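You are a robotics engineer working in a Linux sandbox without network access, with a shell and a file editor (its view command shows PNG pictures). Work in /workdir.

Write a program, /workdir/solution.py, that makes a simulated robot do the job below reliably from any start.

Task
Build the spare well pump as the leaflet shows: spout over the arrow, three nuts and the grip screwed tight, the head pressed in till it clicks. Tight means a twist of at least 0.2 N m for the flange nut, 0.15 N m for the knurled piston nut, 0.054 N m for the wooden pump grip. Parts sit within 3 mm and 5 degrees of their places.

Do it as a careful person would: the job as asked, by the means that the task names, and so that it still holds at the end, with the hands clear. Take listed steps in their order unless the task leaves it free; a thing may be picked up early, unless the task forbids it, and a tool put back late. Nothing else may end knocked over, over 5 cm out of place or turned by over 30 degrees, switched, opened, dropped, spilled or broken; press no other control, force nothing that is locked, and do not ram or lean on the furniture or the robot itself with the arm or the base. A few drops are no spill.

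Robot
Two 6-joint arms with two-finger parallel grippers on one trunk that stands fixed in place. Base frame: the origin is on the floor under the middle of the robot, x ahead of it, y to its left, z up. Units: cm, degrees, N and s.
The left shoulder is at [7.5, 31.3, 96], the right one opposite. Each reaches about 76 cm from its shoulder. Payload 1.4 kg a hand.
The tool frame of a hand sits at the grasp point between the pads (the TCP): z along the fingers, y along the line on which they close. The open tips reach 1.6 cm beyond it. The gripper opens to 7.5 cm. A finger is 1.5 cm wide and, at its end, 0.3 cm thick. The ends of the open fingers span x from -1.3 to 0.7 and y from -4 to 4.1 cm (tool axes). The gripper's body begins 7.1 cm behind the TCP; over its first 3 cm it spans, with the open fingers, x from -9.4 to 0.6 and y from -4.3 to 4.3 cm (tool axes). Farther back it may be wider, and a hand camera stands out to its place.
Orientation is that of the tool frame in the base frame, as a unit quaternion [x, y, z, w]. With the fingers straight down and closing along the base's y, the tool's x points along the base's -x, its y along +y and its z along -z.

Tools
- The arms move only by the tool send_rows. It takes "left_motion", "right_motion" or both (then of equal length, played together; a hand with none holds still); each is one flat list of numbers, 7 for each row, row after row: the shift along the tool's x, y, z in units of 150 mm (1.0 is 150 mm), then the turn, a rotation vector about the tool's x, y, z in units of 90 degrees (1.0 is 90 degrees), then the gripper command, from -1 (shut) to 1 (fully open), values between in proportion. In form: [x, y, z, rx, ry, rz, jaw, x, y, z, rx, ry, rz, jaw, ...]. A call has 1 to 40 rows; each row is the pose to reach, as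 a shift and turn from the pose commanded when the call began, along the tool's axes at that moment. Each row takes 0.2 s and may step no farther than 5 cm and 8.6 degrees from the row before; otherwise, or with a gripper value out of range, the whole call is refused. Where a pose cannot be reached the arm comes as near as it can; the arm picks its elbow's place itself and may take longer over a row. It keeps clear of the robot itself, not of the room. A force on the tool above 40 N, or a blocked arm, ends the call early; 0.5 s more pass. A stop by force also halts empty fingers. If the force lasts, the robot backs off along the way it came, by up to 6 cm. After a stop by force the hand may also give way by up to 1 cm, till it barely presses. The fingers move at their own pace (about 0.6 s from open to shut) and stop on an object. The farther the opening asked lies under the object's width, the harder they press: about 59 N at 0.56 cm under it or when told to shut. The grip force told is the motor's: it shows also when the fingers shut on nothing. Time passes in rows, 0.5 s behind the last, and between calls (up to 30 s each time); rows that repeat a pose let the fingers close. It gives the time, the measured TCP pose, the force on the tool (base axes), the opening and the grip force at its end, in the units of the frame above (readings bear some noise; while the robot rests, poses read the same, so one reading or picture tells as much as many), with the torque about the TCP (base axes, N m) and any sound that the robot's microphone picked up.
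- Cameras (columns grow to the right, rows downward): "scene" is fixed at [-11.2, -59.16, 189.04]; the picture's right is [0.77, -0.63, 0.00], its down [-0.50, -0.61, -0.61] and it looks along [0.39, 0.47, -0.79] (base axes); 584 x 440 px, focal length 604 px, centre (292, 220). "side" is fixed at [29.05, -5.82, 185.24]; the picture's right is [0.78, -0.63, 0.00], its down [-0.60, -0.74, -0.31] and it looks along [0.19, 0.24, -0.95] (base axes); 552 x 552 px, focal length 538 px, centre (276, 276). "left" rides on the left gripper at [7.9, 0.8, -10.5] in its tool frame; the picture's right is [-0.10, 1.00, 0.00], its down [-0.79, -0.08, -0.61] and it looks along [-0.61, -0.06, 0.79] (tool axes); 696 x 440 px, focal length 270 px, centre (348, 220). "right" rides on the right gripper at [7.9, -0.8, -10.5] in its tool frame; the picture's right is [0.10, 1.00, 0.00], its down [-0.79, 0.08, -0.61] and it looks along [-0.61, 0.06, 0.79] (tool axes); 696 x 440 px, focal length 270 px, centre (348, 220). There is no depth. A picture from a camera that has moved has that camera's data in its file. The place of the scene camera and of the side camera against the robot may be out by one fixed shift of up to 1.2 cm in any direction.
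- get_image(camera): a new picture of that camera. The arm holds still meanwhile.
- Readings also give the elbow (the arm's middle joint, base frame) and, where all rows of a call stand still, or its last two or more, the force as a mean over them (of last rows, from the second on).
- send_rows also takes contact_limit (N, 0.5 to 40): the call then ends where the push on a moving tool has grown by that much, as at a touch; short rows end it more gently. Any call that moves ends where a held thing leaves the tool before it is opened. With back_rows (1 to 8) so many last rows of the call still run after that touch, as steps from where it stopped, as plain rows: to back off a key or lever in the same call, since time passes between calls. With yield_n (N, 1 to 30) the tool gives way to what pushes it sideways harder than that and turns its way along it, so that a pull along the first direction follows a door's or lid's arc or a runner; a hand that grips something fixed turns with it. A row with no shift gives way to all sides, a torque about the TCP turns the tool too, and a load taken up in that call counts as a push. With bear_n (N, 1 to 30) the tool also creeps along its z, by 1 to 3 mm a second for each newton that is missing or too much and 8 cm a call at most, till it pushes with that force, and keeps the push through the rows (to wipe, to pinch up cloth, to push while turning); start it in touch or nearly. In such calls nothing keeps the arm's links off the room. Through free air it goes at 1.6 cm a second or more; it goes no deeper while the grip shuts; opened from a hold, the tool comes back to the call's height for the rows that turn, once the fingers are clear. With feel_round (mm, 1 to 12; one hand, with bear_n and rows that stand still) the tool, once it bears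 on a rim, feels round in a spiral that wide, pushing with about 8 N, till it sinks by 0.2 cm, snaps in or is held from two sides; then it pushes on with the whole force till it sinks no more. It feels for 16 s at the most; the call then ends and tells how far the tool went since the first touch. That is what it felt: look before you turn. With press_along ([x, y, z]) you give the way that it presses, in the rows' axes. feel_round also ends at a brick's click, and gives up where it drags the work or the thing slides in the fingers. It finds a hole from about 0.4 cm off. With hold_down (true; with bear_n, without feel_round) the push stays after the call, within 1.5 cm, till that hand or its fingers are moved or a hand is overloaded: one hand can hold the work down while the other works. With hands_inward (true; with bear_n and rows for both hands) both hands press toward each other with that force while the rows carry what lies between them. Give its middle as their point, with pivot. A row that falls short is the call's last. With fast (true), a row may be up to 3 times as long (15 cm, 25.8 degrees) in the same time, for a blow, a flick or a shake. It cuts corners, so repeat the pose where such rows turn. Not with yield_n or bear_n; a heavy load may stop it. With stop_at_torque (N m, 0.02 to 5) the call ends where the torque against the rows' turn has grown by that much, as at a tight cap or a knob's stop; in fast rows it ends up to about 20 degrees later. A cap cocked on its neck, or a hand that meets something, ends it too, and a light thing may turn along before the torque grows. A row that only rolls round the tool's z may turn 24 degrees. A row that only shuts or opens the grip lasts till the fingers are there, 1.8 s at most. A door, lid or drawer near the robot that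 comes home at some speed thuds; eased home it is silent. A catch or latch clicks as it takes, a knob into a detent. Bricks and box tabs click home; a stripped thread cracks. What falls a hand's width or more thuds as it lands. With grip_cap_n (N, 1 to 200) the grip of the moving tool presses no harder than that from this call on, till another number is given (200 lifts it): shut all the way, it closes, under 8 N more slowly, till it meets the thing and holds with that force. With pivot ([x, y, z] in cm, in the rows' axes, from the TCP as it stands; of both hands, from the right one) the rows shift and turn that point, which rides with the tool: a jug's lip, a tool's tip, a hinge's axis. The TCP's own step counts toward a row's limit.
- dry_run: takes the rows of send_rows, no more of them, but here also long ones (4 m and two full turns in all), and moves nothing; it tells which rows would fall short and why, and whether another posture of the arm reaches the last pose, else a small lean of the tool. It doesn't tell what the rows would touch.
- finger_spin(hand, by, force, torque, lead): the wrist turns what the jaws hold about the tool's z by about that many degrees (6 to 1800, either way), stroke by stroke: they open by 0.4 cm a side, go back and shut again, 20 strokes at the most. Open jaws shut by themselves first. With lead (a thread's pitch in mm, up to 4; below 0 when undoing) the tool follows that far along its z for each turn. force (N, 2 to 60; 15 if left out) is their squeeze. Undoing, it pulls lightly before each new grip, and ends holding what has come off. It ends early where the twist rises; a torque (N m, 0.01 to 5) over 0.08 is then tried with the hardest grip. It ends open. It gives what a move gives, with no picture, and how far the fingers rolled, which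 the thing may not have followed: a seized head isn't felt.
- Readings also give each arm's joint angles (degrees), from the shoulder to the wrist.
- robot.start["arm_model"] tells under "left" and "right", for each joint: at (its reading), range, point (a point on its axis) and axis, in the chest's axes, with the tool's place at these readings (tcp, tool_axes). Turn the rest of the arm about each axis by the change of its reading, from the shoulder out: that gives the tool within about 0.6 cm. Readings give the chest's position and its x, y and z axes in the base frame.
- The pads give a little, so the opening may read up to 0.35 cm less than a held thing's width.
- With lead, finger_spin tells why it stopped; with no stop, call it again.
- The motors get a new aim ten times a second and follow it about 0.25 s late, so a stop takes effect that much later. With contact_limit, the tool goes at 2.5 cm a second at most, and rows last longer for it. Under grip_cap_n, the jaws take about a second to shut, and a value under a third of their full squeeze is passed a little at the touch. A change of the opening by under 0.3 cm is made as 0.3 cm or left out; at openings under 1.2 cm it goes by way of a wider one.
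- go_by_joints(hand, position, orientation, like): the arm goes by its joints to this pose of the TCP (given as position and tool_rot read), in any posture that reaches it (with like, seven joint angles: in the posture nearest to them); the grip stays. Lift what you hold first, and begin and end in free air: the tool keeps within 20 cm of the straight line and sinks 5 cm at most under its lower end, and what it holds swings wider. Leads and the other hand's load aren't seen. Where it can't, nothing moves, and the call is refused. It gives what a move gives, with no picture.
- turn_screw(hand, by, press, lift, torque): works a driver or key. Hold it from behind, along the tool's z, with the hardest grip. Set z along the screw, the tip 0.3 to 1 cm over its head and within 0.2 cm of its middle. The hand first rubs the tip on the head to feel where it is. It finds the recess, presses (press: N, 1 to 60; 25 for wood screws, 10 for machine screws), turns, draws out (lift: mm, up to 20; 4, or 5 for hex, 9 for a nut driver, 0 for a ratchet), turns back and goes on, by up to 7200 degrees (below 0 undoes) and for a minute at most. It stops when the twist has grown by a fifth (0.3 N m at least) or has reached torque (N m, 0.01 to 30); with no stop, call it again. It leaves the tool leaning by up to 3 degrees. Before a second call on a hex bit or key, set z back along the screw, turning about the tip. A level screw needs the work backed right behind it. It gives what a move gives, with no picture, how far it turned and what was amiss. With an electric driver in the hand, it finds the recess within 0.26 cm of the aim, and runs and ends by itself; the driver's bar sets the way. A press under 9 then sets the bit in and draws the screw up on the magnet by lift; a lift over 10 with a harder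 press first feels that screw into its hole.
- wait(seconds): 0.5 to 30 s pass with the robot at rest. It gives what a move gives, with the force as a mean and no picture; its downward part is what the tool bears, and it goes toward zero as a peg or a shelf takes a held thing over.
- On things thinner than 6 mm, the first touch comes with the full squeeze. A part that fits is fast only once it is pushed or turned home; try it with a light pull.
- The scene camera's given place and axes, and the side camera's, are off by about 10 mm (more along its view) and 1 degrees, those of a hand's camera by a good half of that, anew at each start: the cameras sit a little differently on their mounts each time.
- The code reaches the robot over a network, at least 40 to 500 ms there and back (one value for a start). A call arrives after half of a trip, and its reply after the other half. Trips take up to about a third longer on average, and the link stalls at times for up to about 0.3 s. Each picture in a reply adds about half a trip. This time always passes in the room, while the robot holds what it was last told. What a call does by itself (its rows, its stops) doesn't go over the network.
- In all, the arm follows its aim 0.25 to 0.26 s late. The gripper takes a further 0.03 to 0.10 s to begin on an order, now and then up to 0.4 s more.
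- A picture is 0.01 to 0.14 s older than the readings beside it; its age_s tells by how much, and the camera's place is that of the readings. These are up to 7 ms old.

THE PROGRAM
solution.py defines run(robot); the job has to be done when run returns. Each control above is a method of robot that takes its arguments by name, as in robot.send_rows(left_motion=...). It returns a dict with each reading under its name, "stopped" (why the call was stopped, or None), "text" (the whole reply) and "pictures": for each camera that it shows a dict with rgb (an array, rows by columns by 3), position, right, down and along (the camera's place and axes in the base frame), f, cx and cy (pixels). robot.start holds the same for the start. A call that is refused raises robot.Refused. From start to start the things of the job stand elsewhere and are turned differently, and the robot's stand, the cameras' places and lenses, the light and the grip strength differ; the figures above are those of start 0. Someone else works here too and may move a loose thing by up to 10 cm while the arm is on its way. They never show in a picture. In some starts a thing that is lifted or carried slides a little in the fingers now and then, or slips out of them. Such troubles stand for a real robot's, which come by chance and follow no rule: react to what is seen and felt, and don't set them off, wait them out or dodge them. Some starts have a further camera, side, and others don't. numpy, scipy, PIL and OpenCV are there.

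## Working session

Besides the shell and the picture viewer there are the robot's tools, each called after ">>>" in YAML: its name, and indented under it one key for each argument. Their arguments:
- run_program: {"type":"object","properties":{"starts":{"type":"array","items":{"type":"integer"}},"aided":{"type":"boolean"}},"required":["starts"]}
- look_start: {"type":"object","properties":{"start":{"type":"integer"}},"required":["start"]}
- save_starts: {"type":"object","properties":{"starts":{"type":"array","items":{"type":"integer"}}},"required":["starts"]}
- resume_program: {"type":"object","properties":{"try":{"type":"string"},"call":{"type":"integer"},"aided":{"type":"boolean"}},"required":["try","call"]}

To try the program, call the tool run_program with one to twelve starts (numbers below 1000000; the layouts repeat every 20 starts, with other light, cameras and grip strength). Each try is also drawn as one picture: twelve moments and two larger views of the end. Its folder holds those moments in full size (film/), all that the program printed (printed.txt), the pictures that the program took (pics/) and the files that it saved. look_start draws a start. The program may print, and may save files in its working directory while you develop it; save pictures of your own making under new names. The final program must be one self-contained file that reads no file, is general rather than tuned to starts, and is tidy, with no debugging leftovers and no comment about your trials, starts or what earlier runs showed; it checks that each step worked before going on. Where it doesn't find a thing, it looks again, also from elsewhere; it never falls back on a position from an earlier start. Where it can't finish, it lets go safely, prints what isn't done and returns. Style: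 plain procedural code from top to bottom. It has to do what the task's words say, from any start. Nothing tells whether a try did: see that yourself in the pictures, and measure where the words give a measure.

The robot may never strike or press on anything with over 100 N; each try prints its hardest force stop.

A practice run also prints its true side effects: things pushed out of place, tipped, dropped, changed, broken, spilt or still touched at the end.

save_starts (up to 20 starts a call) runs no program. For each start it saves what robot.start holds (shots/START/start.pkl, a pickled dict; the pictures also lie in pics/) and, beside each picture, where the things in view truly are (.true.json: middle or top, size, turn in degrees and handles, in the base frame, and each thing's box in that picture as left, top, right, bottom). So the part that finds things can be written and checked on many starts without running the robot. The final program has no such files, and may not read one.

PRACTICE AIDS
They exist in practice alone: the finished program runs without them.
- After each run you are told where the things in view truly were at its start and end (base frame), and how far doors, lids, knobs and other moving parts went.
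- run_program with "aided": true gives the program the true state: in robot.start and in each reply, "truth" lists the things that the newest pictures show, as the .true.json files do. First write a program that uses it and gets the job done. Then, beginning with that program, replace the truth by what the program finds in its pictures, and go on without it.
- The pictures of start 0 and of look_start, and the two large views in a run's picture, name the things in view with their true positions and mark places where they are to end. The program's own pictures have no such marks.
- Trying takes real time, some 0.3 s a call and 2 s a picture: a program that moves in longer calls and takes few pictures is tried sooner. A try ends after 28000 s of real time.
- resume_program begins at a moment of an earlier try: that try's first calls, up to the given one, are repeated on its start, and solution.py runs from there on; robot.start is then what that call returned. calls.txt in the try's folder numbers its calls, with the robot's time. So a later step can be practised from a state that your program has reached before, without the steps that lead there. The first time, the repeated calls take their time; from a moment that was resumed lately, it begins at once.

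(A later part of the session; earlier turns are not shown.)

```bash
cd /workdir; cat src/g_plan.py src/h_move.py
```

```text
# ---------------------------------------------------------------- keeping clear

LEAFLET = shape([loft(level(rectangle(16.5, 45, -23, 23), -1.2), level(rectangle(31, 45, -23, 23), 27), WOOD)], 50.0)
TRUNK = shape([slab(rectangle(-20, 17.8, -45, 45), 50, 88, DARK), tube(10, 88, 140, DARK, x=-8)]
              + [tube(8, 88, 100, DARK, *shoulder(hand)[:2]) for hand in HANDS], 50.0)
# Balls that cover the gripper's body, its wrist and its camera: x, y, z and radius.
BALLS = np.array([(x, y, -8.2, 2.2) for x in (-7.4, -4.3, -1.2) for y in (-2.3, 2.3)]
                 + [(-4.4, 0, -12, 3.2), (-4.4, 0, -16.6, 3.6), (-8.5, 0, -16.6, 4.2), (0.5, 0, -11, 1.0),
                    (3, 0, -11, 0.8), (5.5, 0, -11, 0.8), (8.5, 0.8, -11.2, 1.6)])
# The radius of a forearm, and the further room that the robot keeps between it and the other arm.
FOREARM, ELBOW_ROOM = 4.5, 3.0


def hand_balls(hand, poses, gap):
    """Middles and radii of balls that cover a hand and its forearm, for many poses."""
    points = [apply(shift(y=side * gap / 2), FINGERS[side].at[::3]) for side in (1, -1)]
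    points += [[(x, side * (gap / 2 + 2.4), z) for x in (-9.3, -6, -2.5, 0.9) for z in (-6, -9)] for side in (1, -1)]
    points = np.vstack(points)
    radii = np.r_[0.7 * np.clip(-(points[:, 2] + 1) / 5, 0, 1), BALLS[:, 3], np.full(5, FOREARM)]
    points = np.vstack([points, BALLS[:, :3] * (1, SIDE[hand], 1)])
    middles = points @ poses[:, :3, :3].transpose(0, 2, 1) + poses[:, None, :3, 3]
    return np.concatenate([middles, forearm(hand, poses)], 1), radii


def carried(holder):
    """The parts that ride with a hand or with another part."""
    held = [name for name in PARTS if name in world.frames and world.frames[name].parent == holder]
    return held + [rider for name in held for rider in carried(name)]


def obstacles(skip=()):
    bodies = [(SHAPES[name], where(name)) for name in PARTS if name in world.frames and name not in skip]
    return bodies + ([(LEAFLET, where('board'))] if 'board' in world.frames else [])


def clearance(hand, poses, gap, bodies, load=(), other=None):
    """For each pose, how far a hand and its load are from the top, the bodies, the other hand and the end of reach."""
    poses = np.array(poses)
    readings = poses @ (inverse(where(hand)) @ shift(*world.errors[hand][18:]) @ world.read[hand])
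    readings[:, :3, 3] -= world.errors[hand][18:]
    result = joints(hand, readings)[1] / 2 - 1
    reached = result > -1
    if reached.any():
        poses = poses[reached]
        middles, radii = hand_balls(hand, poses, gap)
        if len(load):
            middles = np.concatenate([middles, load @ poses[:, :3, :3].transpose(0, 2, 1) + poses[:, None, :3, 3]], 1)
            radii = np.r_[radii, np.zeros(len(load))]
        points = middles.reshape(-1, 3)
        free = distance(points, bodies + [(TRUNK, np.eye(4))], 8.5) - np.tile(0.7 * (radii == BALLS[-1, 3]), len(poses))
        free = np.minimum(free, points[:, 2] - ground(points) + 0.3)
        if other is not None:
            apart = distance_to_hand(points, OTHER[hand], other) - np.tile(ELBOW_ROOM * (radii == FOREARM), len(poses))
            free = np.minimum(free, apart)
        result[reached] = np.minimum(result[reached], (free.reshape(len(poses), -1) - radii).min(1))
    return result


def distance_to_hand(points, hand, T):
    middles, radii = hand_balls(hand, T[None], world.gap[hand])
    result = distance(points, hand_bodies(T, world.gap[hand]), 12.0)
    for middle, radius in zip(middles[0][radii > 0.75], radii[radii > 0.75]):
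        result = np.minimum(result, norm(points - middle) - radius - ELBOW_ROOM * (radius == FOREARM))
    return result


def load_points(hand):
    points = [apply(inverse(where(hand)) @ where(name), SHAPES[name].at[::5]) for name in carried(hand)]
    return np.vstack(points) if points else ()


def natural(hand, T, offset, share):
    """A pose moved from T toward the shoulder, aside and up, and turned by some share toward the arm's own direction."""
    out = unit((T[:3, 3] - shoulder(hand)) * (1, 1, 0))
    point = T[:3, 3] + offset @ np.array([-out, np.cross(Z, out), Z])
    pitch = between(T[:3, 2], -Z)
    easy = aim(point, bearing(out), pitch if carried(hand) else max(pitch, 45))
    T = shift(*point - T[:3, 3]) @ T
    return T @ pose(share * step_of(inverse(T) @ easy))


def find_way(hand, goal, gap):
    """The shortest of many ways by which a hand gets to a goal untouched, with its load over the table, or None."""
    start, bodies, load, other = where(hand), obstacles(carried(hand)), load_points(hand), where(OTHER[hand])
    ends = clearance(hand, [start, goal], gap, bodies, load, other) - 0.25
    if ends[1] < -1.25:
        return None
    chance, ways, top = np.random.default_rng(1), [[start, goal]], max(start[2, 3], goal[2, 3])
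    for i in range(600):
        size, vias = 3 + i / 24, []
        for T in (start, goal):
            offset = size * chance.uniform((-0.5, -0.6, 0), (1, 0.6, 1)) * (1, i % 3 == 0, 1)
            vias.append(natural(hand, T, offset + (top - T[2, 3]) * chance.integers(2) * Z, max(chance.uniform(-0.5, 1), 0)))
        ways.append([start] + (vias, vias[:1], vias[1:], vias)[i % 4] + [goal])
    if len(load):
        rim = min(inside_board(start[:3, 3]), inside_board(goal[:3, 3]), 0) - 0.1
        ways = [way for way in ways if min(inside_board(T[:3, 3]) for T in way) > rim]
    ways.sort(key=lambda way: sum(norm(b[:3, 3] - a[:3, 3]) for a, b in zip(way, way[1:])))
    for berth in (2.0, 0.6):
        for way in ways:
            poses = [start] + [T for a, b in zip(way, way[1:]) for T in glide(a, b, 1.5, 6.0)]
            gone = np.r_[0, np.cumsum(norm(np.diff([T[:3, 3] for T in poses], axis=0)))]
            need = np.minimum(berth, np.minimum(ends[0] + 0.15 * gone, ends[1] + 0.15 * (gone[-1] - gone)))
            if all((clearance(hand, poses[k::4], gap, bodies, load, other) >= need[k::4]).all()
                   for k in (2, 0, 1, 3) if k < len(poses)):
                return way[1:]
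    return None


# ---------------------------------------------------------------- moving and looking

TRIM_LIMIT = np.array([1.5, 1.5, 1.5, 4, 4, 4])
# Degrees by which each joint trails its command per N m.
GIVE = np.degrees(1 / np.array([360, 360, 360, 13.5, 13.5, 13.5]))
WEIGHTS = {'barrel': 4.0, 'piston': 2.1, 'knurl': 0.7, 'head': 0.7, 'poppet': 0.6}
# A thing counts as lost once it has been missed in this many pictures in a row.
MISSES = 3


def note(reply):
    world.reply = reply
    world.clicked |= 'snap' in reply['text'] or 'click' in reply['text']
    for hand in HANDS:
        note_pose(hand, read_pose(reply, hand))
        world.gap[hand] = reply[hand + '_finger_gap']


def send(legs, **options):
    """Plays rows of (commanded pose, opening) for one hand or both, and tells whether all of them ran."""
    motion = {}
    for hand, rows in legs.items():
        back = inverse(world.sent[hand])
        motion[hand + '_motion'] = [float(value) for T, gap in rows
                                    for value in (*step_of(back @ T) / (15, 15, 15, 90, 90, 90), 2 * gap / OPEN - 1)]
    reply = world.robot.send_rows(**motion, **options)
    note(reply)
    done = not reply['stopped'] and 'out of reach' not in reply['text']
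    for hand, rows in legs.items():
        world.sent[hand], world.jaw[hand] = rows[-1]
        if not done:
            world.trim[hand] = np.eye(4)
            world.sent[hand] = command(hand, where(hand))
    for hand, grasp in list(world.grasp.items()):
        if world.gap[hand] < grasp.least or not grasp.squeeze and reply[hand + '_grip_force'] < 1:
            release(hand)
            world.misses[grasp.part] = MISSES
            raise Trouble(f'the {grasp.part} has slipped out of the {hand} hand')
    return done


def command(hand, T, point=0 * Z, force=0 * Z):
    """The pose to send so that a hand's soft joints bear its load at T, and put a force on a point."""
    reading, lift = reading_for(hand, T) @ world.trim[hand], sum(WEIGHTS.get(name, 0) for name in carried(hand)) * Z
    q = joints(hand, reading)[0]
    ideal, axes, _ = chain(hand, q)
    torques = np.degrees(axes.T @ np.r_[force + lift, np.cross(point, force) + np.cross(T[:3, 3], lift)]) / 100
    return chain(hand, q + torques * (GIVE + world.errors[hand][12:18]))[0] @ inverse(ideal) @ reading


def play(hand, poses, gap):
    return all(send({hand: [(T, gap) for T in poses[i:i + 40]]}) for i in range(0, len(poses), 40))


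def go(hand, T, gap=None, step=2.0):
    """Moves a hand straight to a pose."""
    return play(hand, glide(world.sent[hand], command(hand, T), step, 8.2), world.jaw[hand] if gap is None else gap)


def miss(hand, T):
    """How far a hand is from a pose, with 8 degrees counted as a centimetre."""
    step = step_of(inverse(where(hand)) @ T)
    return max(norm(step[:3]), norm(step[3:]) / 8)


def settle(hand, T, marks, tolerance, upward=0.4):
    """Moves through free air until the marks, given in the tool's axes, truly are where the pose T puts them."""
    for _ in range(8):
        if not go(hand, T) or norm((apply(T, marks) - apply(where(hand), marks)) * (1, 1, upward)).max() < tolerance:
            break
        step = step_of(inverse(where(hand)) @ T)
        trim = step_of(world.trim[hand]) + step * (0.9 if norm(step[:3]) > 0.3 else 0.4)
        world.trim[hand] = pose(trim.clip(-TRIM_LIMIT, TRIM_LIMIT))


def push(hand, stations):
    """Takes a hand through stations of (pose, point, force on that point)."""
    poses = [world.sent[hand]]
    for station in stations:
        poses += glide(poses[-1], command(hand, *station), 1.0, 3.0)
    return play(hand, poses[1:] + 3 * poses[-1:], world.jaw[hand])


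def set_jaws(hand, gap, rows=1, **options):
    send({hand: [(world.sent[hand], min(gap, OPEN))] * rows}, **options)


def gets_to(hand, goal, gap):
    """Takes a hand through free air to a pose, and tells whether it got there."""
    way = find_way(hand, goal, world.gap[hand] if gap is None else max(gap, world.gap[hand]))
    world.trim[hand] = np.eye(4)
    if way is None or not all(go(hand, T, gap, 4.0) for T in way):
        return False
    lag = step_of(inverse(world.read[hand]) @ world.sent[hand])
    if not carried(hand) and (norm(lag[:3]) > 0.4 or norm(lag[3:]) > 1.2):
        # Rows count from the pose last commanded, which a stop leaves in doubt; a free arm shows it.
        world.sent[hand] = world.read[hand]
        go(hand, goal)
    return True


def travel(hand, goal, gap=None, first=True):
    """Takes a hand to a pose; if need be, the other hand gets out of the way."""
    for attempt in range(3):
        if gets_to(hand, goal, gap):
            return
        if attempt == 0 and first and not carried(OTHER[hand]):
            park(OTHER[hand], False)
    raise Trouble(f'the {hand} hand finds no free way')


def park(hand, first=True):
    T = aim((27, 38 * SIDE[hand], 101), -10 * SIDE[hand], 20)
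    if miss(hand, T) > 3:
        travel(hand, T, None, first)


def park_both():
    for hand in sorted(HANDS, key=lambda hand: -where(hand)[1, 3] * SIDE[hand]):
        park(hand)


def make_room(hand):
    if not carried(OTHER[hand]):
        park(OTHER[hand])


def picture(hand):
    squeezed = [world.gap[holder] + 0.1 for holder, grasp in world.grasp.items() if grasp.part == 'gasket']
    SHAPES['gasket'] = gasket_shape(min(squeezed + [GASKET_WIDTH]) / GASKET_WIDTH)
    view = new_view(hand, world.robot.get_image(camera=hand)['pictures'][hand])
    paint(view)
    return view


def count_misses(report):
    for name, verdict in report.items():
        if name in PARTS and verdict.size > 40 and not verdict.vague:
            world.misses[name] = world.misses[name] + 1 if poor(verdict) else 0
            if verdict.met > 0.85 and verdict.size > 100 and not poor(verdict):
                world.seen[name] = where(name)


def look(hand):
    view = picture(hand)
    view.report = digest(view)
    count_misses(view.report)
    return view


def look_both(hand):
    return look(OTHER[hand]), look(hand)


def watch(hand, point, across=None):
    """Sets a hand's camera on a point, looking across a direction, or else across the other hand's line of sight."""
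    poses = [aim(point, heading, pitch) @ shift(-1.5, 0, -far)
             for heading in range(-120, 121, 10) for pitch in (35, 50, 65, 80) for far in (7, 11, 15, 20)]
    partner, choices = where(OTHER[hand]), []
    bodies = hand_bodies(partner, world.gap[OTHER[hand]]) + obstacles(carried(OTHER[hand]))
    sight = unit((point - apply(partner, LENS[OTHER[hand]][:3, 3])) * (1, 1, 0)) if across is None else across
    for T, room in zip(poses, clearance(hand, poses, OPEN, obstacles(), other=partner)):
        if room > 2:
            eye = apply(T, LENS[hand][:3, 3])
            way = unit(point - eye)
            marks = point - 1.2 * way + np.outer((-0.5, 0, 0.5), np.cross(way, Z)) + 0.3 * Z
            score = (1 - abs(way @ sight) - 0.5 * abs(way[2] + 0.4) - hidden(eye, marks, bodies).mean()
                     - 0.03 * norm(point - eye) + 0.1 * min(room, 5) - 0.002 * miss(hand, T))
            choices.append((score, T))
    choices.sort(key=lambda entry: -entry[0])
    if not any(miss(hand, T) < 2 or gets_to(hand, T, OPEN) for _, T in choices[:30:6]):
        raise Trouble(f'the {hand} hand finds no place to watch from')
```

```bash
cd /workdir; sed -n 1,300p src/i_handle.py
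```

```text
# ---------------------------------------------------------------- taking and setting down

# For each grasp: the part, the point on it between the pads, its width there, how far out on the pads, the squeeze.
GRASPS = {key: SimpleNamespace(part=part, point=np.array(point, float), width=width, pads=np.array([0.15, 0, out]),
                               squeeze=squeeze, opening=min(width + 1.8, OPEN), least=width - (0.6 if squeeze else 2))
          for key, part, point, width, out, squeeze in (
              ('stud1', 'foot', (0, -STUD_Y, 5.2), 0.76, 0.6, 200), ('stud2', 'foot', (0, STUD_Y, 5.2), 0.76, 0.6, 200),
              ('gasket', 'gasket', (0, 0, 0.15), GASKET_WIDTH, 1.2, None), ('poppet', 'poppet', (0, 0, 2.8), 1.26, 1.15, 30),
              ('barrel', 'barrel', (0, 0, 10.6), 5.56, 0.0, 200), ('nut1', 'nut1', (0, 0, 1.1), 2.62, 1.0, 30),
              ('nut2', 'nut2', (0, 0, 1.1), 2.62, 1.0, 30), ('piston', 'piston', (0, 0, 15.0), 0.78, 0.3, 200),
              ('neck', 'piston', (0, 0, 13.05), 0.78, 1.2, 200), ('shank', 'piston', (0, 0, 10.0), 0.78, 0.95, 7),
              ('disc', 'piston', (0, 0, 0.15), 4.06, 1.1, 200), ('faces', 'piston', (0, 0, 0.7), 1.39, 2.45, 200),
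              ('seal', 'seal', (0, 0, 1.25), 4.24, 1.15, 15), ('knurl', 'knurl', (0, 0, 2.05), 2.44, 0.9, 40),
              ('head', 'head', (0, 0, 1.3), 5.76, 0.9, 200), ('grip', 'grip', (0, 0, 2.77), 2.16, 0.2, 200),
              ('socket', 'grip', (0, 0, 0.45), 1.72, 1.2, 200), ('rim', 'poppet', (0, 0, 1.74), 3.04, 0.9, 30))}


def hold_on(key, heading, pitch):
    """The tool's pose in a part's own frame when it has that grasp."""
    return aim(GRASPS[key].point, heading, pitch) @ shift(*-GRASPS[key].pads)


def heading_of(T):
    return wrap(bearing(T[:3, 1]) - 90)


def upright(hold, point, heading):
    """The tool's pose when a part, held as given, stands upright on a point."""
    return shift(*point) @ turn(Z, heading - heading_of(hold)) @ hold


def lies(name):
    return where(name)[2, 2] < 0.5


def grasp_for(name):
    return 'socket' if name == 'grip' and lies(name) else name


def pitches_for(name):
    """The pitches against a part's own axis at which it is taken to be fitted."""
    if name in ('knurl', 'grip') and lies(name):
        return 90, -90, 95, 80, -80, 100, -100, 70, 110
    return (5,) if name == 'gasket' and off_rack() else SEATS[name].pitches


def off_rack():
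    """Tells whether the gasket lies flat on the board or the table."""
    return where('gasket')[2, 3] < ground(where('gasket')[:3, 3]) + 0.4


def fits_fingers(key, hold):
    """Tells whether the fingers touch a part only where they grasp it."""
    points = [apply(hold @ shift(y=side * (GRASPS[key].width / 2 + 0.25)), FINGERS[side].at) for side in (1, -1)]
    return distance(np.vstack(points), [(SHAPES[GRASPS[key].part], np.eye(4))]).min() > 0.05


def holds_for(key, T, pitches):
    """Ways to hold a part that is at the pose T, with the fingertips no lower than what it lies on."""
    grasp = GRASPS[key]
    point = apply(T, grasp.point)
    if key in ('shank', 'faces'):
        return [inverse(T) @ aim(point, bearing(T[:3, 2]) + back, pitch) @ shift(*-grasp.pads)
                for pitch in (0, 10, -10, 20, -20, 30, 40, 50) for back in ((90, 270) if key == 'faces' else (0, 180))]
    headings = (90, -90) if key in ('gasket', 'grip') else range(0, 360, 10)
    holds = [hold_on(key, heading, pitch) for pitch in pitches for heading in headings]
    if T[2, 2] < 0.8:
        holds = [hold for hold in holds if abs((T @ hold)[2, 1]) < 0.25 and fits_fingers(key, hold)]
    lowest = ground(point) + 1.6 - grasp.pads[2] + (0.05 if key == 'gasket' else 0.45)
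    return [shift(*max(lowest - point[2], 0) * T[2, :3]) @ hold for hold in holds]


def room_to_take(hand, key, poses):
    """How free a hand is at each of these poses, on its way in and on its way up."""
    name, poses = GRASPS[key].part, np.array(poses)
    bodies = obstacles([name] + carried(name))
    return np.min([clearance(hand, P, GRASPS[key].opening, bodies) + extra
                   for P, extra in ((poses, 0.3), (poses @ shift(z=-4), -0.3), (shift(z=3) @ poses, 0))], 0)


def choose_hold(key, T, pitches, rate=None):
    """The hand and the hold that suit best at the pose T, and by rate(hand, holds) for what comes after, or None."""
    holds, best = np.array(holds_for(key, T, pitches)), (0, None)
    for hand in HANDS if len(holds) else ():
        free = room_to_take(hand, key, T @ holds)
        good = np.nonzero(free > 0.45)[0]
        if len(good):
            later = rate(hand, holds[good]) if rate else np.ones(len(good))
            scores = (np.minimum(free[good], 1.5) + joints(hand, T @ holds[good])[1].clip(max=30) / 40
                      + 2 * np.minimum(later, 1.5) - 0.3 * good / len(holds) - 9 * (later < 0.3))
            best = max(best, (scores.max(), (hand, holds[good[scores.argmax()]])), key=lambda entry: entry[0])
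    return best[1]


def shows(name, view):
    verdict = view.report.get(name)
    return verdict and (verdict.vague or verdict.size > 20 and not poor(verdict))


def expect(name, *views):
    """Makes sure that the views don't speak against a part's being where it is thought to be."""
    if not any(shows(name, view) for view in views) and any(poor(view.report[name]) for view in views if name in view.report):
        world.misses[name] = MISSES
        raise Trouble(f'the {name} is not where it should be')


def inspect_disc(hand, T):
    """Looks at the disc of the standing piston, which is out of sight from the pose T at the top of its rod."""
    watch(hand, apply(where('piston'), Z), T[:3, 1])
    expect('piston', look(hand))


def reach(hand, key, hold):
    """Brings the open fingers round a part, looking on the way."""
    grasp = GRASPS[key]
    make_room(hand)
    if world.frames[grasp.part].parent is None:
        loosen(grasp.part, (0.15, 0.15, 0, 0, 0, 1), shift(*apply(where(grasp.part), grasp.point)))
        if key == 'piston':
            inspect_disc(hand, where('piston') @ hold)
    travel(hand, where(grasp.part) @ hold @ shift(z=-4), grasp.opening)
    expect(grasp.part, look(hand))
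    go(hand, where(grasp.part) @ hold @ shift(z=-1.5))
    look(hand)
    settle(hand, where(grasp.part) @ hold, [grasp.pads], 0.13, 1.0)


def shut_on(hand, grasp, squeeze):
    set_jaws(hand, 0.0, 3, grip_cap_n=squeeze)
    if abs(world.gap[hand] + 0.15 - grasp.width) > 0.45:
        raise Trouble(f'the {grasp.part} is not between the fingers')


def take_hold(hand, key):
    """Shuts the jaws on a part, which then rides with the hand, centred between the pads."""
    grasp = GRASPS[key]
    if key == 'gasket':
        set_jaws(hand, grasp.width - 0.8, 3)
    else:
        shut_on(hand, grasp, grasp.squeeze)
    loosen(grasp.part, (0.06, 0.4, 0.06, 3, 1, 3), where(hand) @ shift(*grasp.pads))
    attach(grasp.part, hand)
    world.grasp[hand] = grasp
    for _ in range(2):
        across = where(hand)[:3, 1]
        points = apply(where(grasp.part), grasp.point + np.outer((-0.6, 0.6), Z))
        learn([across @ point_rows(grasp.part, point, hand) for point in points],
              (where(hand)[:3, 3] - points) @ across, (0.05, 0.05))


def release(hand, parent=None):
    """Notes that a hand holds nothing any more."""
    grasp = world.grasp.pop(hand)
    if world.frames[grasp.part].parent == hand:
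        attach(grasp.part, parent)
    loosen(grasp.part, (0.1, 0.1, 0.1, 1, 1, 1))
    world.seen[grasp.part] = where(grasp.part)
    return grasp


def let_go(hand, parent=None):
    set_jaws(hand, release(hand, parent).opening, 2, grip_cap_n=200)
    withdraw(hand)


def withdraw(hand):
    world.trim[hand] = np.eye(4)
    go(hand, where(hand) @ shift(z=-4))


def slacken(hand, amount=1.0):
    """Allows that the held part has slid or swung between the pads."""
    grasp = world.grasp[hand]
    loosen(grasp.part, np.array((0.15, 0.02, 0.15, 0.4, 2.5, 0.4)) * amount, where(hand) @ shift(*grasp.pads))


def pick(hand, key, hold):
    reach(hand, key, hold)
    if key == 'gasket' and off_rack():
        go(hand, shift(z=-0.3) @ where(hand))
    take_hold(hand, key)
    go(hand, shift(z=3.5) @ where(hand))
    slacken(hand)
    expect(GRASPS[key].part, look(hand))


def take_from(hand, key, heading, pitch):
    """Takes hold of an upright part with the fingers toward heading; the other hand lets go of it."""
    name = GRASPS[key].part
    giver = world.frames[name].parent
    reach(hand, key, hold_on(key, heading - bearing(where(name)[:3, 0]), pitch))
    take_hold(hand, key)
    if giver in HANDS:
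        let_go(giver)
        slacken(hand)
        look_both(hand)


def supposing(poses, test):
    """The outcome of a test if some parts were at other poses."""
    frames = world.frames
    world.frames = {**frames, **{name: SimpleNamespace(parent=None, T=T) for name, T in poses.items()}}
    outcome = test()
    world.frames = frames
    return outcome


def lanes():
    """Points along which the hands have to pass before the piston goes in."""
    ends = [(shoulder(hand), world.site) for hand in HANDS]
    for name in ('gasket', 'barrel'):
        if not on_seat(name):
            ends += [(shoulder('left'), where(name)[:3, 3]), (world.site, where(name)[:3, 3])]
    return np.vstack([np.linspace(a, b, 30) for a, b in ends])


def racks():
    """The places where the gasket and the grip were kept."""
    return [(SHAPES[name], T) for name, T in world.racks.items()]


def spare_spots(name):
    """Free spots on the board, the handiest first."""
    spots = apply(where('board'), grid(np.arange(-12.5, 13, 2.5), np.arange(-38, 39, 2.5), 0))
    free = distance(spots + Z, obstacles([name] + carried(name)) + racks() + world.track, 12)
    far = np.min([norm((spots - shoulder(hand))[:, :2]) for hand in HANDS], 0)
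    scores = free.clip(max=8) - 0.15 * np.abs(far - 42) - 0.08 * norm(spots - where(name)[:3, 3])
    if name == 'piston':
        scores += 0.7 * norm((spots[:, None] - lanes())[..., :2]).min(1).clip(max=17)
    order = np.argsort(-scores)
    return spots[order[(free > MARKS[name][2] + 2)[order]]]


def spare_poses(hand, name, hold, racked, outward):
    """The level frames over which a hand can leave a part: on free spots, or where it was kept.

    They are turned so that a direction in them points away from the robot as far as the hand allows.
    """
    if racked:
        sets = [[world.racks[name] @ turn(Z, angle) for angle in (90, -90)]]
    else:
        sets = ([shift(*spot) @ turn(Z, angle) for angle in range(0, 360, 15)] for spot in spare_spots(name))
    choices = []
    for poses in map(np.array, sets):
        free = room_to_take(hand, name, poses @ hold)
        if free.max() > 0.4:
            scores = np.minimum(free, 0.8) + joints(hand, poses @ hold)[1] / 100 + poses[:, 0, :3] @ outward
            choices.append(poses[(scores - 9 * (free <= 0.4)).argmax()])
    return choices


def set_down(hand, test=lambda: True):
    """Sets the held part down as near to upright as the hand can, and if possible so that a test passes.

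    It may be let go at a slant, from which it drops into its rest.
    """
    name = world.grasp[hand].part

    def tilted(tilt):
        heading = heading_of(inverse(world.frames[name].T))
        return grounded(name, turn(Y, tilt) @ turn(Z, -90 * round(heading / 90) if name == 'grip' else -heading))

    def hold():
        return tilted(rest + lean) @ inverse(world.frames[name].T)

    tilts = [0] + [side * tilt for tilt in TOPPLED.get(name, ()) for side in (1, -1)]
    leans = (0, 12, -12) + (24, -24) * (name != 'grip')
    ways = [(0, 0, True)] * (name in world.racks) + [(*way, False) for way in product(tilts, leans)]
    for rest, lean, racked in ways:
        outward = tilted(rest)[:3, 2] * (name in ('knurl', 'grip'))
        choices = (name == 'piston' or between(hold()[:3, 2], -Z) < 65) and spare_poses(hand, name, hold(), racked, outward)
        if choices:
            break
    else:
        raise Trouble(f'there is no place to set the {name} down')
    T = next((T for T in choices if supposing({name: T @ tilted(rest)}, test)), min(choices, key=lambda T: strain(T[:3, 3])))
    make_room(hand)
    travel(hand, shift(z=2) @ T @ hold())
    slacken(hand)
    look(hand)
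    settle(hand, shift(z=0.5) @ T @ hold(), [world.grasp[hand].pads], 0.2, 1.0)
    go(hand, shift(z=-0.15) @ T @ hold(), step=0.3)
    T = T @ tilted(rest)
    let_go(hand)
    lay(name, T)
    if name == 'piston':
        inspect_disc(hand, where(hand))
    elif lean or name == 'grip' and not racked:
        examine(name)
    else:
        expect(name, look(hand))


def make_way(plan, keep=()):
    """Moves aside the loose parts that are in the way of a plan, and gives that plan, or None."""
    if plan():
        return plan()
    away = {name: shift(z=-99) for name in SMALL_PARTS if world.frames[name].parent is None and name not in keep}
```

```bash
cd /workdir; sed -n 300,600p src/i_handle.py; cat src/j_screw.py
```

```text
    away = {name: shift(z=-99) for name in SMALL_PARTS if world.frames[name].parent is None and name not in keep}
    if supposing(away, plan):
        for name in sorted(away, key=lambda name: name == 'piston'):
            others = {other: away[other] for other in away if other != name}
            if supposing(others, plan):
                away = others
        for name in list(away):
            del away[name]
            move_aside(name, partial(supposing, away, plan), keep)
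    return plan()


def plan_lifting(name):
    """The hand, the grasp and the hold with which a part can be taken and set down the nearest to upright, or None."""
    groups = [pitches_for(name) + (25, 15) * (name != 'gasket')]
    groups += [(10 + off, 10 - off) for off in range(10, 181 if where(name)[2, 2] < 0.95 else 31, 10)]
    for key, pitches in product([grasp_for(name)] + ['rim'] * (name == 'poppet'), groups):
        taker = choose_hold(key, where(name), pitches)
        if taker:
            return taker[0], key, taker[1]
    return None


def move_aside(name, test, keep=()):
    if name == 'piston' and lies(name):
        return stand_piston(test, keep)
    taker = make_way(partial(plan_lifting, name), (name, *keep))
    if not taker:
        raise Trouble(f'the {name} is out of reach')
    pick(*taker)
    set_down(taker[0], test)


def plan_raising():
    """The hand, the hold and the shifts that raise the lying piston by its rod, about the rim of its disc, or None."""
    T = where('piston')
    rim, point = apply(T, unit(T[2, :3] * (-1, -1, 0)) * 2.03), apply(T, GRASPS['shank'].point)
    arc = [turn(unit(np.cross(T[:3, 2], Z)), share * between(T[:3, 2], Z), rim) for share in np.linspace(0, 1, 16)]
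    shifts = [shift(*apply(A, point) - point) for A in arc]
    shifts.append(shift(z=4) @ shifts[-1])

    def rate(hand, holds):
        return np.min([clearance(hand, S @ T @ holds, 1.0, obstacles(['piston']) + [(DISC, A @ T)])
                       for S, A in zip(shifts[1::3], arc[1::3] + arc[-1:])], 0)

    taker = choose_hold('shank', T, (), rate)
    return taker and (*taker, shifts)


def plan_drawing():
    """The hand, the hold and the way by which the lying piston can be drawn to where it can be raised, or None."""
    T = where('piston')
    for way in np.outer(range(6, 28, 3), -where('board')[:3, 0]):
        swept = np.vstack([apply(T, SHAPES['piston'].at[::5]) + share * way for share in np.linspace(0, 1, 12)])
        if distance(swept, obstacles(['piston'])).min() > 0.5 and supposing({'piston': shift(*0.6 * way) @ T}, plan_raising):
            taker = choose_hold('faces', T, (), lambda hand, holds: room_to_take(hand, 'faces', shift(*way) @ T @ holds))
            return taker and (*taker, way)
    return None


def draw_piston(hand, hold, way):
    reach(hand, 'faces', hold)
    shut_on(hand, GRASPS['faces'], 200)
    start = where(hand)
    for step in (0.6 * Z, way + 0.6 * Z, way):
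        go(hand, shift(*step) @ start, step=1.0)
    lay('piston', shift(*(where(hand) - start)[:2, 3]) @ where('piston'))
    set_jaws(hand, GRASPS['faces'].opening, 2)
    withdraw(hand)
    expect('piston', look(hand))


def stand_piston(test, keep):
    """Raises the lying piston by its rod, which turns between the lightly shut pads, and stands it on the board."""
    if not make_way(plan_raising, ('piston', *keep)) and make_way(plan_drawing, ('piston', *keep)):
        draw_piston(*plan_drawing())
    plan = make_way(plan_raising, ('piston', *keep))
    if not plan:
        raise Trouble('the piston is out of reach')
    (hand, hold, shifts), T = plan, where('piston')
    reach(hand, 'shank', hold)
    for attempt in range(1, 13):
        take_hold(hand, 'shank')
        if world.reply[hand + '_grip_force'] < 13:
            break
        set_jaws(hand, release(hand).opening + 0.37 * attempt % 0.6, 2)
    else:
        raise Trouble('the fingers press too hard on the rod')
    start = where(hand)
    send({hand: [(command(hand, S @ start), 0.0) for S in shifts + shifts[-1:] * 3]})
    trailing = turn(unit(np.cross(Z, T[:3, 2])), 2 * world.reply[hand + '_grip_force'])
    hanging = shift(*apply(where(hand), GRASPS['shank'].pads)) @ trailing @ shift(*-GRASPS['shank'].point)
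    set_frame('piston', hand, inverse(where(hand)) @ hanging, (0.05, 0.05, 0.3, 0.5, 0.5, 0.1))
    slacken(hand, 2)
    expect('piston', look(hand))
    set_down(hand, test)


# ---------------------------------------------------------------- fitting parts together

# For each part: what it goes on and where it enters that, how far down it sinks by itself and how far in the end,
# how closely it has to be lined up, and the pitches and the headings, for the left hand, that suit for it.
SEATS = {name: SimpleNamespace(base=base, point=point, rest=rest, home=home, tolerance=tolerance, pitches=pitches,
                               headings=headings)
         for name, base, point, rest, home, tolerance, pitches, headings in (
             ('gasket', 'foot', (0, 0, STUD_TOP), 2.9, 2.9, 0.07, (35, 25, 45), (-90,)),
             ('poppet', 'foot', (0, 0, FLANGE_TOP), 1.54, 1.54, 0.08, (40, 30, 50), (-50, -70, -30)),
             ('barrel', 'foot', (0, 0, STUD_TOP), 2.6, 2.6, 0.07, (45, 55, 35, 65), (-50,)),
             ('nut1', 'foot', (0, -STUD_Y, STUD_TOP), 0.97, 1.8, 0.06, (50, 45, 40), (-55, -35, -15, 5, 25)),
             ('nut2', 'foot', (0, STUD_Y, STUD_TOP), 0.97, 1.8, 0.06, (50, 45, 40), (-55, -35, -15, 5, 25)),
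             ('piston', 'barrel', (0, 0, BARREL_HEIGHT), 10.2, 10.2, 0.08, (70, 60, 80), (-45, -30, -60)),
             ('seal', 'piston', (0, 0, ROD_TOP), 15.05, 15.05, 0.07, (45, 35, 55), (-45, -30, -60)),
             ('knurl', 'piston', (0, 0, ROD_TOP), 14.1, 14.9, 0.06, (50, 40, 55), (-45, -30, -60)),
             ('head', 'piston', (0, 0, ROD_TOP), 6.4, 6.85, 0.06, (45, 35, 55), (-40, -30, -55)),
             ('grip', 'piston', (0, 0, ROD_TOP), 1.03, 1.42, 0.06, (45, 40, 50, 35), (-45, -55, -35)))}

# A part is aimed a little short of its seat, since on the rim it slides away from the robot.
LEAD = -0.03


def entry(name):
    return apply(where(SEATS[name].base), SEATS[name].point)


def depth_of(name):
    return (entry(name) - where(name)[:3, 3]) @ where(SEATS[name].base)[:3, 2]


def off_centre(name):
    return (where(name)[:3, 3] - entry(name)) @ where(SEATS[name].base)[:3, :2]


def on_seat(name, margin=0.0):
    """Tells whether a part has entered its seat, or is within a margin of that."""
    return (name in SEATS and SEATS[name].base in world.frames and name in world.frames
            and norm(off_centre(name)) < 0.6 + margin and 0.2 - margin < depth_of(name) < SEATS[name].home + 0.6)


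def centre(name):
    """Takes in that a part has entered its seat, which leaves it little play."""
    rows = where(SEATS[name].base)[:3, :2].T @ point_rows(name, where(name)[:3, 3], SEATS[name].base)
    learn(rows, -off_centre(name), np.full(2, 0.15 if name == 'piston' else 0.06))


def piston_may_lean():
    """Allows that the piston has moved in the barrel, as far as the parts that guide it let it."""
    loosen('piston', (0.1, 0.1, 0, 0.4, 0.4, 0))
    for name in ('piston', 'head', 'grip'):
        if on_seat(name) and depth_of(name) > 0.6:
            centre(name)


def seat(name, depth, doubt):
    """Enters a part as sitting at some depth on its seat."""
    base = SEATS[name].base
    yaw = bearing((inverse(where(base)) @ where(name))[:3, 0])
    set_frame(name, base, shift(*SEATS[name].point) @ shift(z=-depth) @ turn(Z, yaw), doubt)


def over_seat(name, hold, heading, height):
    """The tool's pose when a part, held as given, is at some height over its entry, the fingers toward heading."""
    T = upright(hold, entry(name) + (LEAD, 0, height), heading)
    if name in ('gasket', 'barrel'):
        period = 360 if name == 'barrel' else 180
        skew = bearing(where('foot')[:3, 0]) - bearing((T @ inverse(hold))[:3, 0])
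        T = turn(Z, (skew + period / 2) % period - period / 2, entry(name)) @ T
    return T


def held_at(name, heading, height):
    return over_seat(name, inverse(world.frames[name].T), heading, height)


def holes(name):
    """The points of a held part that have to meet their counterparts, in the tool's axes."""
    ys = (STUD_Y, -STUD_Y) if name in ('gasket', 'barrel') else (0,)
    return apply(world.frames[name].T, [(0, y, 0) for y in ys])


def room_at_seat(name, hand, holds, heading):
    """For each hold on a part, how free the hand is over the seat and where it lets go."""
    bodies = obstacles([name] + carried(name) + ['piston'] * (SEATS[name].base == 'piston'))
    lowest = {'seal': 6.5, 'knurl': 6.0}.get(name, SEATS[name].rest)
    return np.min([clearance(hand, [over_seat(name, hold, heading, height) for hold in holds], GRASPS[name].opening, bodies)
                   + extra for height, extra in ((2, 0), (-lowest, 0.8))], 0)


def plan_fetch(name):
    """The hand, the hold and the heading at the seat for a part, or None."""
    def rates(hand, holds):
        return np.array([room_at_seat(name, hand, holds, heading * SIDE[hand]).clip(max=1.5) - 0.05 * i
                         for i, heading in enumerate(SEATS[name].headings)])

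    taker = choose_hold(grasp_for(name), where(name), pitches_for(name), lambda hand, holds: rates(hand, holds).max(0))
    return taker and (*taker, SEATS[name].headings[rates(taker[0], taker[1:]).argmax()] * SIDE[taker[0]])


def fetch(name):
    """Takes a part and brings it over its seat, with the other hand's camera on it; gives hand and heading."""
    for _ in range(6):
        plan = not (name == 'piston' and lies(name)) and make_way(partial(plan_fetch, name), (name,))
        if plan:
            break
        move_aside(name, partial(plan_fetch, name))
    else:
        raise Trouble(f'no hand can bring the {name} to its place')
    hand, hold, heading = plan
    pick(hand, grasp_for(name), hold)
    if room_at_seat(name, hand, [inverse(world.frames[name].T)], heading)[0] < -0.4:
        raise Trouble(f'the {name} has swung too far in the fingers')
    travel(hand, held_at(name, heading, 2))
    watch(OTHER[hand], entry(name))
    expect(name, *look_at_seat(hand, name))
    return hand, heading


def look_at_seat(hand, name, slack=1.0):
    slacken(hand, slack)
    if SEATS[name].base == 'piston':
        piston_may_lean()
    return look_both(hand)


def misses_at(hand, name, heading):
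    """How far the holes of a held part are from where they should be just over its seat."""
    return apply(held_at(name, heading, 0.35), holes(name)) - apply(where(hand), holes(name))


def line_up(hand, name, heading):
    """Brings a held part right over its seat, with both cameras."""
    for _ in range(5):
        if norm(misses_at(hand, name, heading)[:, :2]).max() > 0.5:
            go(hand, shift(z=max(depth_of(name) + 1.5, 0)) @ where(hand), step=0.5)
            settle(hand, held_at(name, heading, 1.5), holes(name), 0.2)
        settle(hand, held_at(name, heading, 0.35), holes(name), 0.8 * SEATS[name].tolerance)
        look_at_seat(hand, name, 0)
        if norm(misses_at(hand, name, heading) * (1, 1, 0.3)).max() < SEATS[name].tolerance:
            break


def sinks(hand, name, heading, depth):
    """Lowers a held part to some depth in its seat, rubs it round if it stays on the rim, and tells whether it went."""
    def is_in():
        look_at_seat(hand, name)
        misses = misses_at(hand, name, heading)
        return misses[:, 2].min() > depth - 0.05 and norm(misses[:, :2]).max() < 0.5

    go(hand, held_at(name, heading, -depth), step=0.15)
    if is_in():
        return True
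    if name == 'gasket':
        return False
    T, ways = held_at(name, heading, 0.4 - depth), [apply(turn(Z, 45 * i), X) for i in range(16)] + [0 * X]
    push(hand, [(shift(*0.12 * way) @ T, entry(name), 1.5 * way - 4 * Z) for way in ways])
    go(hand, held_at(name, heading, -depth - 0.2), step=0.3)
    return is_in()


def enter(hand, name, heading):
    """Lines a held part up over its seat and lets it in by the first few millimetres."""
    for _ in range(5):
        line_up(hand, name, heading)
        if all(sinks(hand, name, heading, depth) for depth in ((0.7, 2.1) if carried(name) else (0.7,))):
            return centre(name)
        go(hand, held_at(name, heading, 0.8), step=0.3)
        look_at_seat(hand, name)
    raise Trouble(f'the {name} does not go in')


def plan_retake(name):
    """The hand and the hold for a part that is on its seat, or None."""
    def rate(hand, holds):
        return np.array([1.5 - abs(heading_of(where(name) @ hold) + 50 * SIDE[hand]) / 60 for hold in holds])

    return choose_hold(name, where(name), SEATS[name].pitches, rate)


def bring_in(name):
    """Ends with a part in a hand and entered into its seat; gives hand and heading."""
    if on_seat(name):
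        taker = plan_retake(name)
        if not taker:
            raise Trouble(f'the {name} is out of reach')
        hand, hold = taker
        reach(hand, name, hold)
        take_hold(hand, name)
        watch(OTHER[hand], entry(name))
        return hand, heading_of(where(hand))
    hand, heading = fetch(name)
    enter(hand, name, heading)
    return hand, heading


# ---------------------------------------------------------------- screwing

def find_on_seat(name, views):
    """Finds how far down its stud or rod a part sits, and lets it ride with that from now on."""
    depths = np.arange(SEATS[name].rest - (0.05 if name == 'knurl' else 0.7), SEATS[name].home + 0.3, 0.05)
    scores = match(SHAPES[name], where(SEATS[name].base) @ shift(*SEATS[name].point), -np.outer(depths, Z),
                   [(view, uncovered(view, view.hands)) for view in views], 0.05)
    seat(name, depths[scores.argmax()], (0.03, 0.03, 0.1, 1, 1, 0.1))
    for view in views:
        view.report = digest(view)
    expect(name, *views)


def plan_strokes(hand, key, pitches):
    """The hold and the widest free range of headings for turning a part clockwise about its axis, or None."""
    name, other = GRASPS[key].part, where(OTHER[hand]) if carried(OTHER[hand]) else None
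    headings, bodies, best = np.arange(130, -131, -5), obstacles([name, 'seal'] if name == 'knurl' else [name]), (0, None)
    for pitch in pitches:
        job = SimpleNamespace(key=key, hold=hold_on(key, 0, pitch), gap=GRASPS[key].width + 1.4)
        poses = np.array([stroke_pose(job, heading) for heading in headings])
        sunk = shift(z=0 if name == 'piston' else depth_of(name) - SEATS[name].home) @ poses
        free = np.minimum(*(clearance(hand, P, job.gap, bodies, other=other) for P in (poses, sunk)))
        free[1:][np.abs(np.diff(joints(hand, poses)[0][:, :3], axis=0)).max(1) > 7] = 0
        for count in range(5, 18):
            room = np.lib.stride_tricks.sliding_window_view(free, count).min(1)
            score = count + 10 * min(room.max(), 0.7) + min(room.max(), 2)
            if room.max() > 0.2 and score > best[0]:
                windows = np.nonzero(room > room.max() - 0.08)[0]
                job.first = headings[windows[len(windows) // 2]]
                job.last = job.first - 5 * (count - 1)
                best = (score, job)
    return best[1]


def find_strokes(hand, key, pitches):
    job = make_way(partial(plan_strokes, hand, key, pitches))
    if not job:
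        raise Trouble(f'the {hand} hand has no room to turn the {GRASPS[key].part}')
    return job


def stroke_pose(job, heading):
    grasp = GRASPS[job.key]
    return shift(*apply(where(grasp.part), grasp.point) - grasp.point + 0.3 * Z) @ turn(Z, heading) @ job.hold


def sweep(hand, job, start, end, gap, count=5):
    """Rows that work the jaws and then take a hand round the job's axis, easing in and out."""
    shares = (1 - np.cos(np.linspace(0, np.pi, count + 1))) / 2
    return [(command(hand, stroke_pose(job, start + share * (end - start))), gap) for share in shares]


def begin_strokes(hand, job):
    middle = (job.first + job.last) / 2
    travel(hand, stroke_pose(job, middle) @ shift(z=-3), job.gap)
    expect(GRASPS[job.key].part, look(hand))
    settle(hand, stroke_pose(job, middle), [GRASPS[job.key].pads], 0.15, 1.0)
    world.trim[hand] = pose(step_of(world.trim[hand]) * (0.5, 0.5, 0.5, 0, 0, 0))
    send({hand: sweep(hand, job, middle, job.first, job.gap)}, fast=True)


def three_strokes(jobs):
    """Turns parts on by three quick strokes, with one hand or with both; after a stop the hands begin anew."""
    legs = {}
    for hand, job in jobs.items():
        shut = 0.1 if job.key == 'neck' else GRASPS[job.key].width - 0.35
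        legs[hand] = 3 * (sweep(hand, job, job.first, job.last, shut) + sweep(hand, job, job.last, job.first, job.gap))
    if not send(legs, fast=True):
        for hand, job in jobs.items():
            set_jaws(hand, job.gap, 2)
            go(hand, shift(z=0.3) @ where(hand) @ shift(z=-3))
            look(hand)
        for hand, job in jobs.items():
            begin_strokes(hand, job)


def run_down(jobs):
    """Turns nuts down their threads until they sink no farther."""
    depths = {hand: [] for hand in jobs}
    for hand, job in jobs.items():
        begin_strokes(hand, job)
    while jobs:
        three_strokes(jobs)
        things_may_slide(1)
        for hand, job in list(jobs.items()):
            loosen(job.key, (0, 0, 0.1, 0, 0, 0))
            if OTHER[hand] in world.grasp:
                slacken(OTHER[hand], 0.5)
            look(hand)
            depths[hand].append(depth_of(job.key))
            stalled = len(depths[hand]) > 3 and depths[hand][-1] < max(depths[hand][:-3]) + 0.05
            if stalled and depths[hand][-1] < SEATS[job.key].home - 0.25:
                raise Trouble(f'the {job.key} does not run down its thread')
            if stalled or depths[hand][-1] > SEATS[job.key].home - 0.02:
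                jobs = {other: jobs[other] for other in jobs if other != hand}


def twist_on(hand, name):
    """The twist, in N m, with which a part resists a hand that turns it clockwise."""
    lever = (where(hand) - where(name))[:3, 3] / 100
    return world.reply[hand + '_wrist_torque'][2] + np.cross(lever, world.reply[hand + '_force'])[2]


def hard_stroke(hand, job, enough):
    """One slow stroke with the hardest grip, cut short at enough twist; gives the highest twist that it met."""
    go(hand, stroke_pose(job, job.first), job.gap)
    shut_on(hand, GRASPS[job.key], 200)
    headings, felt = np.linspace(job.first, max(job.last, job.first - 60), 6), []
    for start, end in zip(headings, headings[1:]):
        rows = sweep(hand, job, start, end, 0.0, 2)[1:]
        send({hand: rows + rows[-1:] * 3})
        felt.append(twist_on(hand, job.key))
        if felt[-1] > enough:
            break
    set_jaws(hand, job.gap, 4)
    friction = twist_on(hand, job.key)
    go(hand, stroke_pose(job, end))
    send({hand: sweep(hand, job, end, job.first, job.gap)}, fast=True)
    return max(felt) - friction


def tighten(hand, job, twist):
    """Makes hard strokes until two of them have met this twist."""
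    felt = []
    while sum(value > twist for value in felt) < 2:
        if len(felt) == 20:
            raise Trouble(f'the {job.key} does not get tight')
        felt.append(hard_stroke(hand, job, twist + 0.12))
        things_may_slide(1.5)
        loosen(job.key, (0, 0, 0.03, 0, 0, 0))
        if OTHER[hand] in world.grasp:
            slacken(OTHER[hand], 0.5)
        look(hand)
    if depth_of(job.key) < SEATS[job.key].home - 0.25:
        raise Trouble(f'the {job.key} is stuck above its seat')
    withdraw(hand)
```

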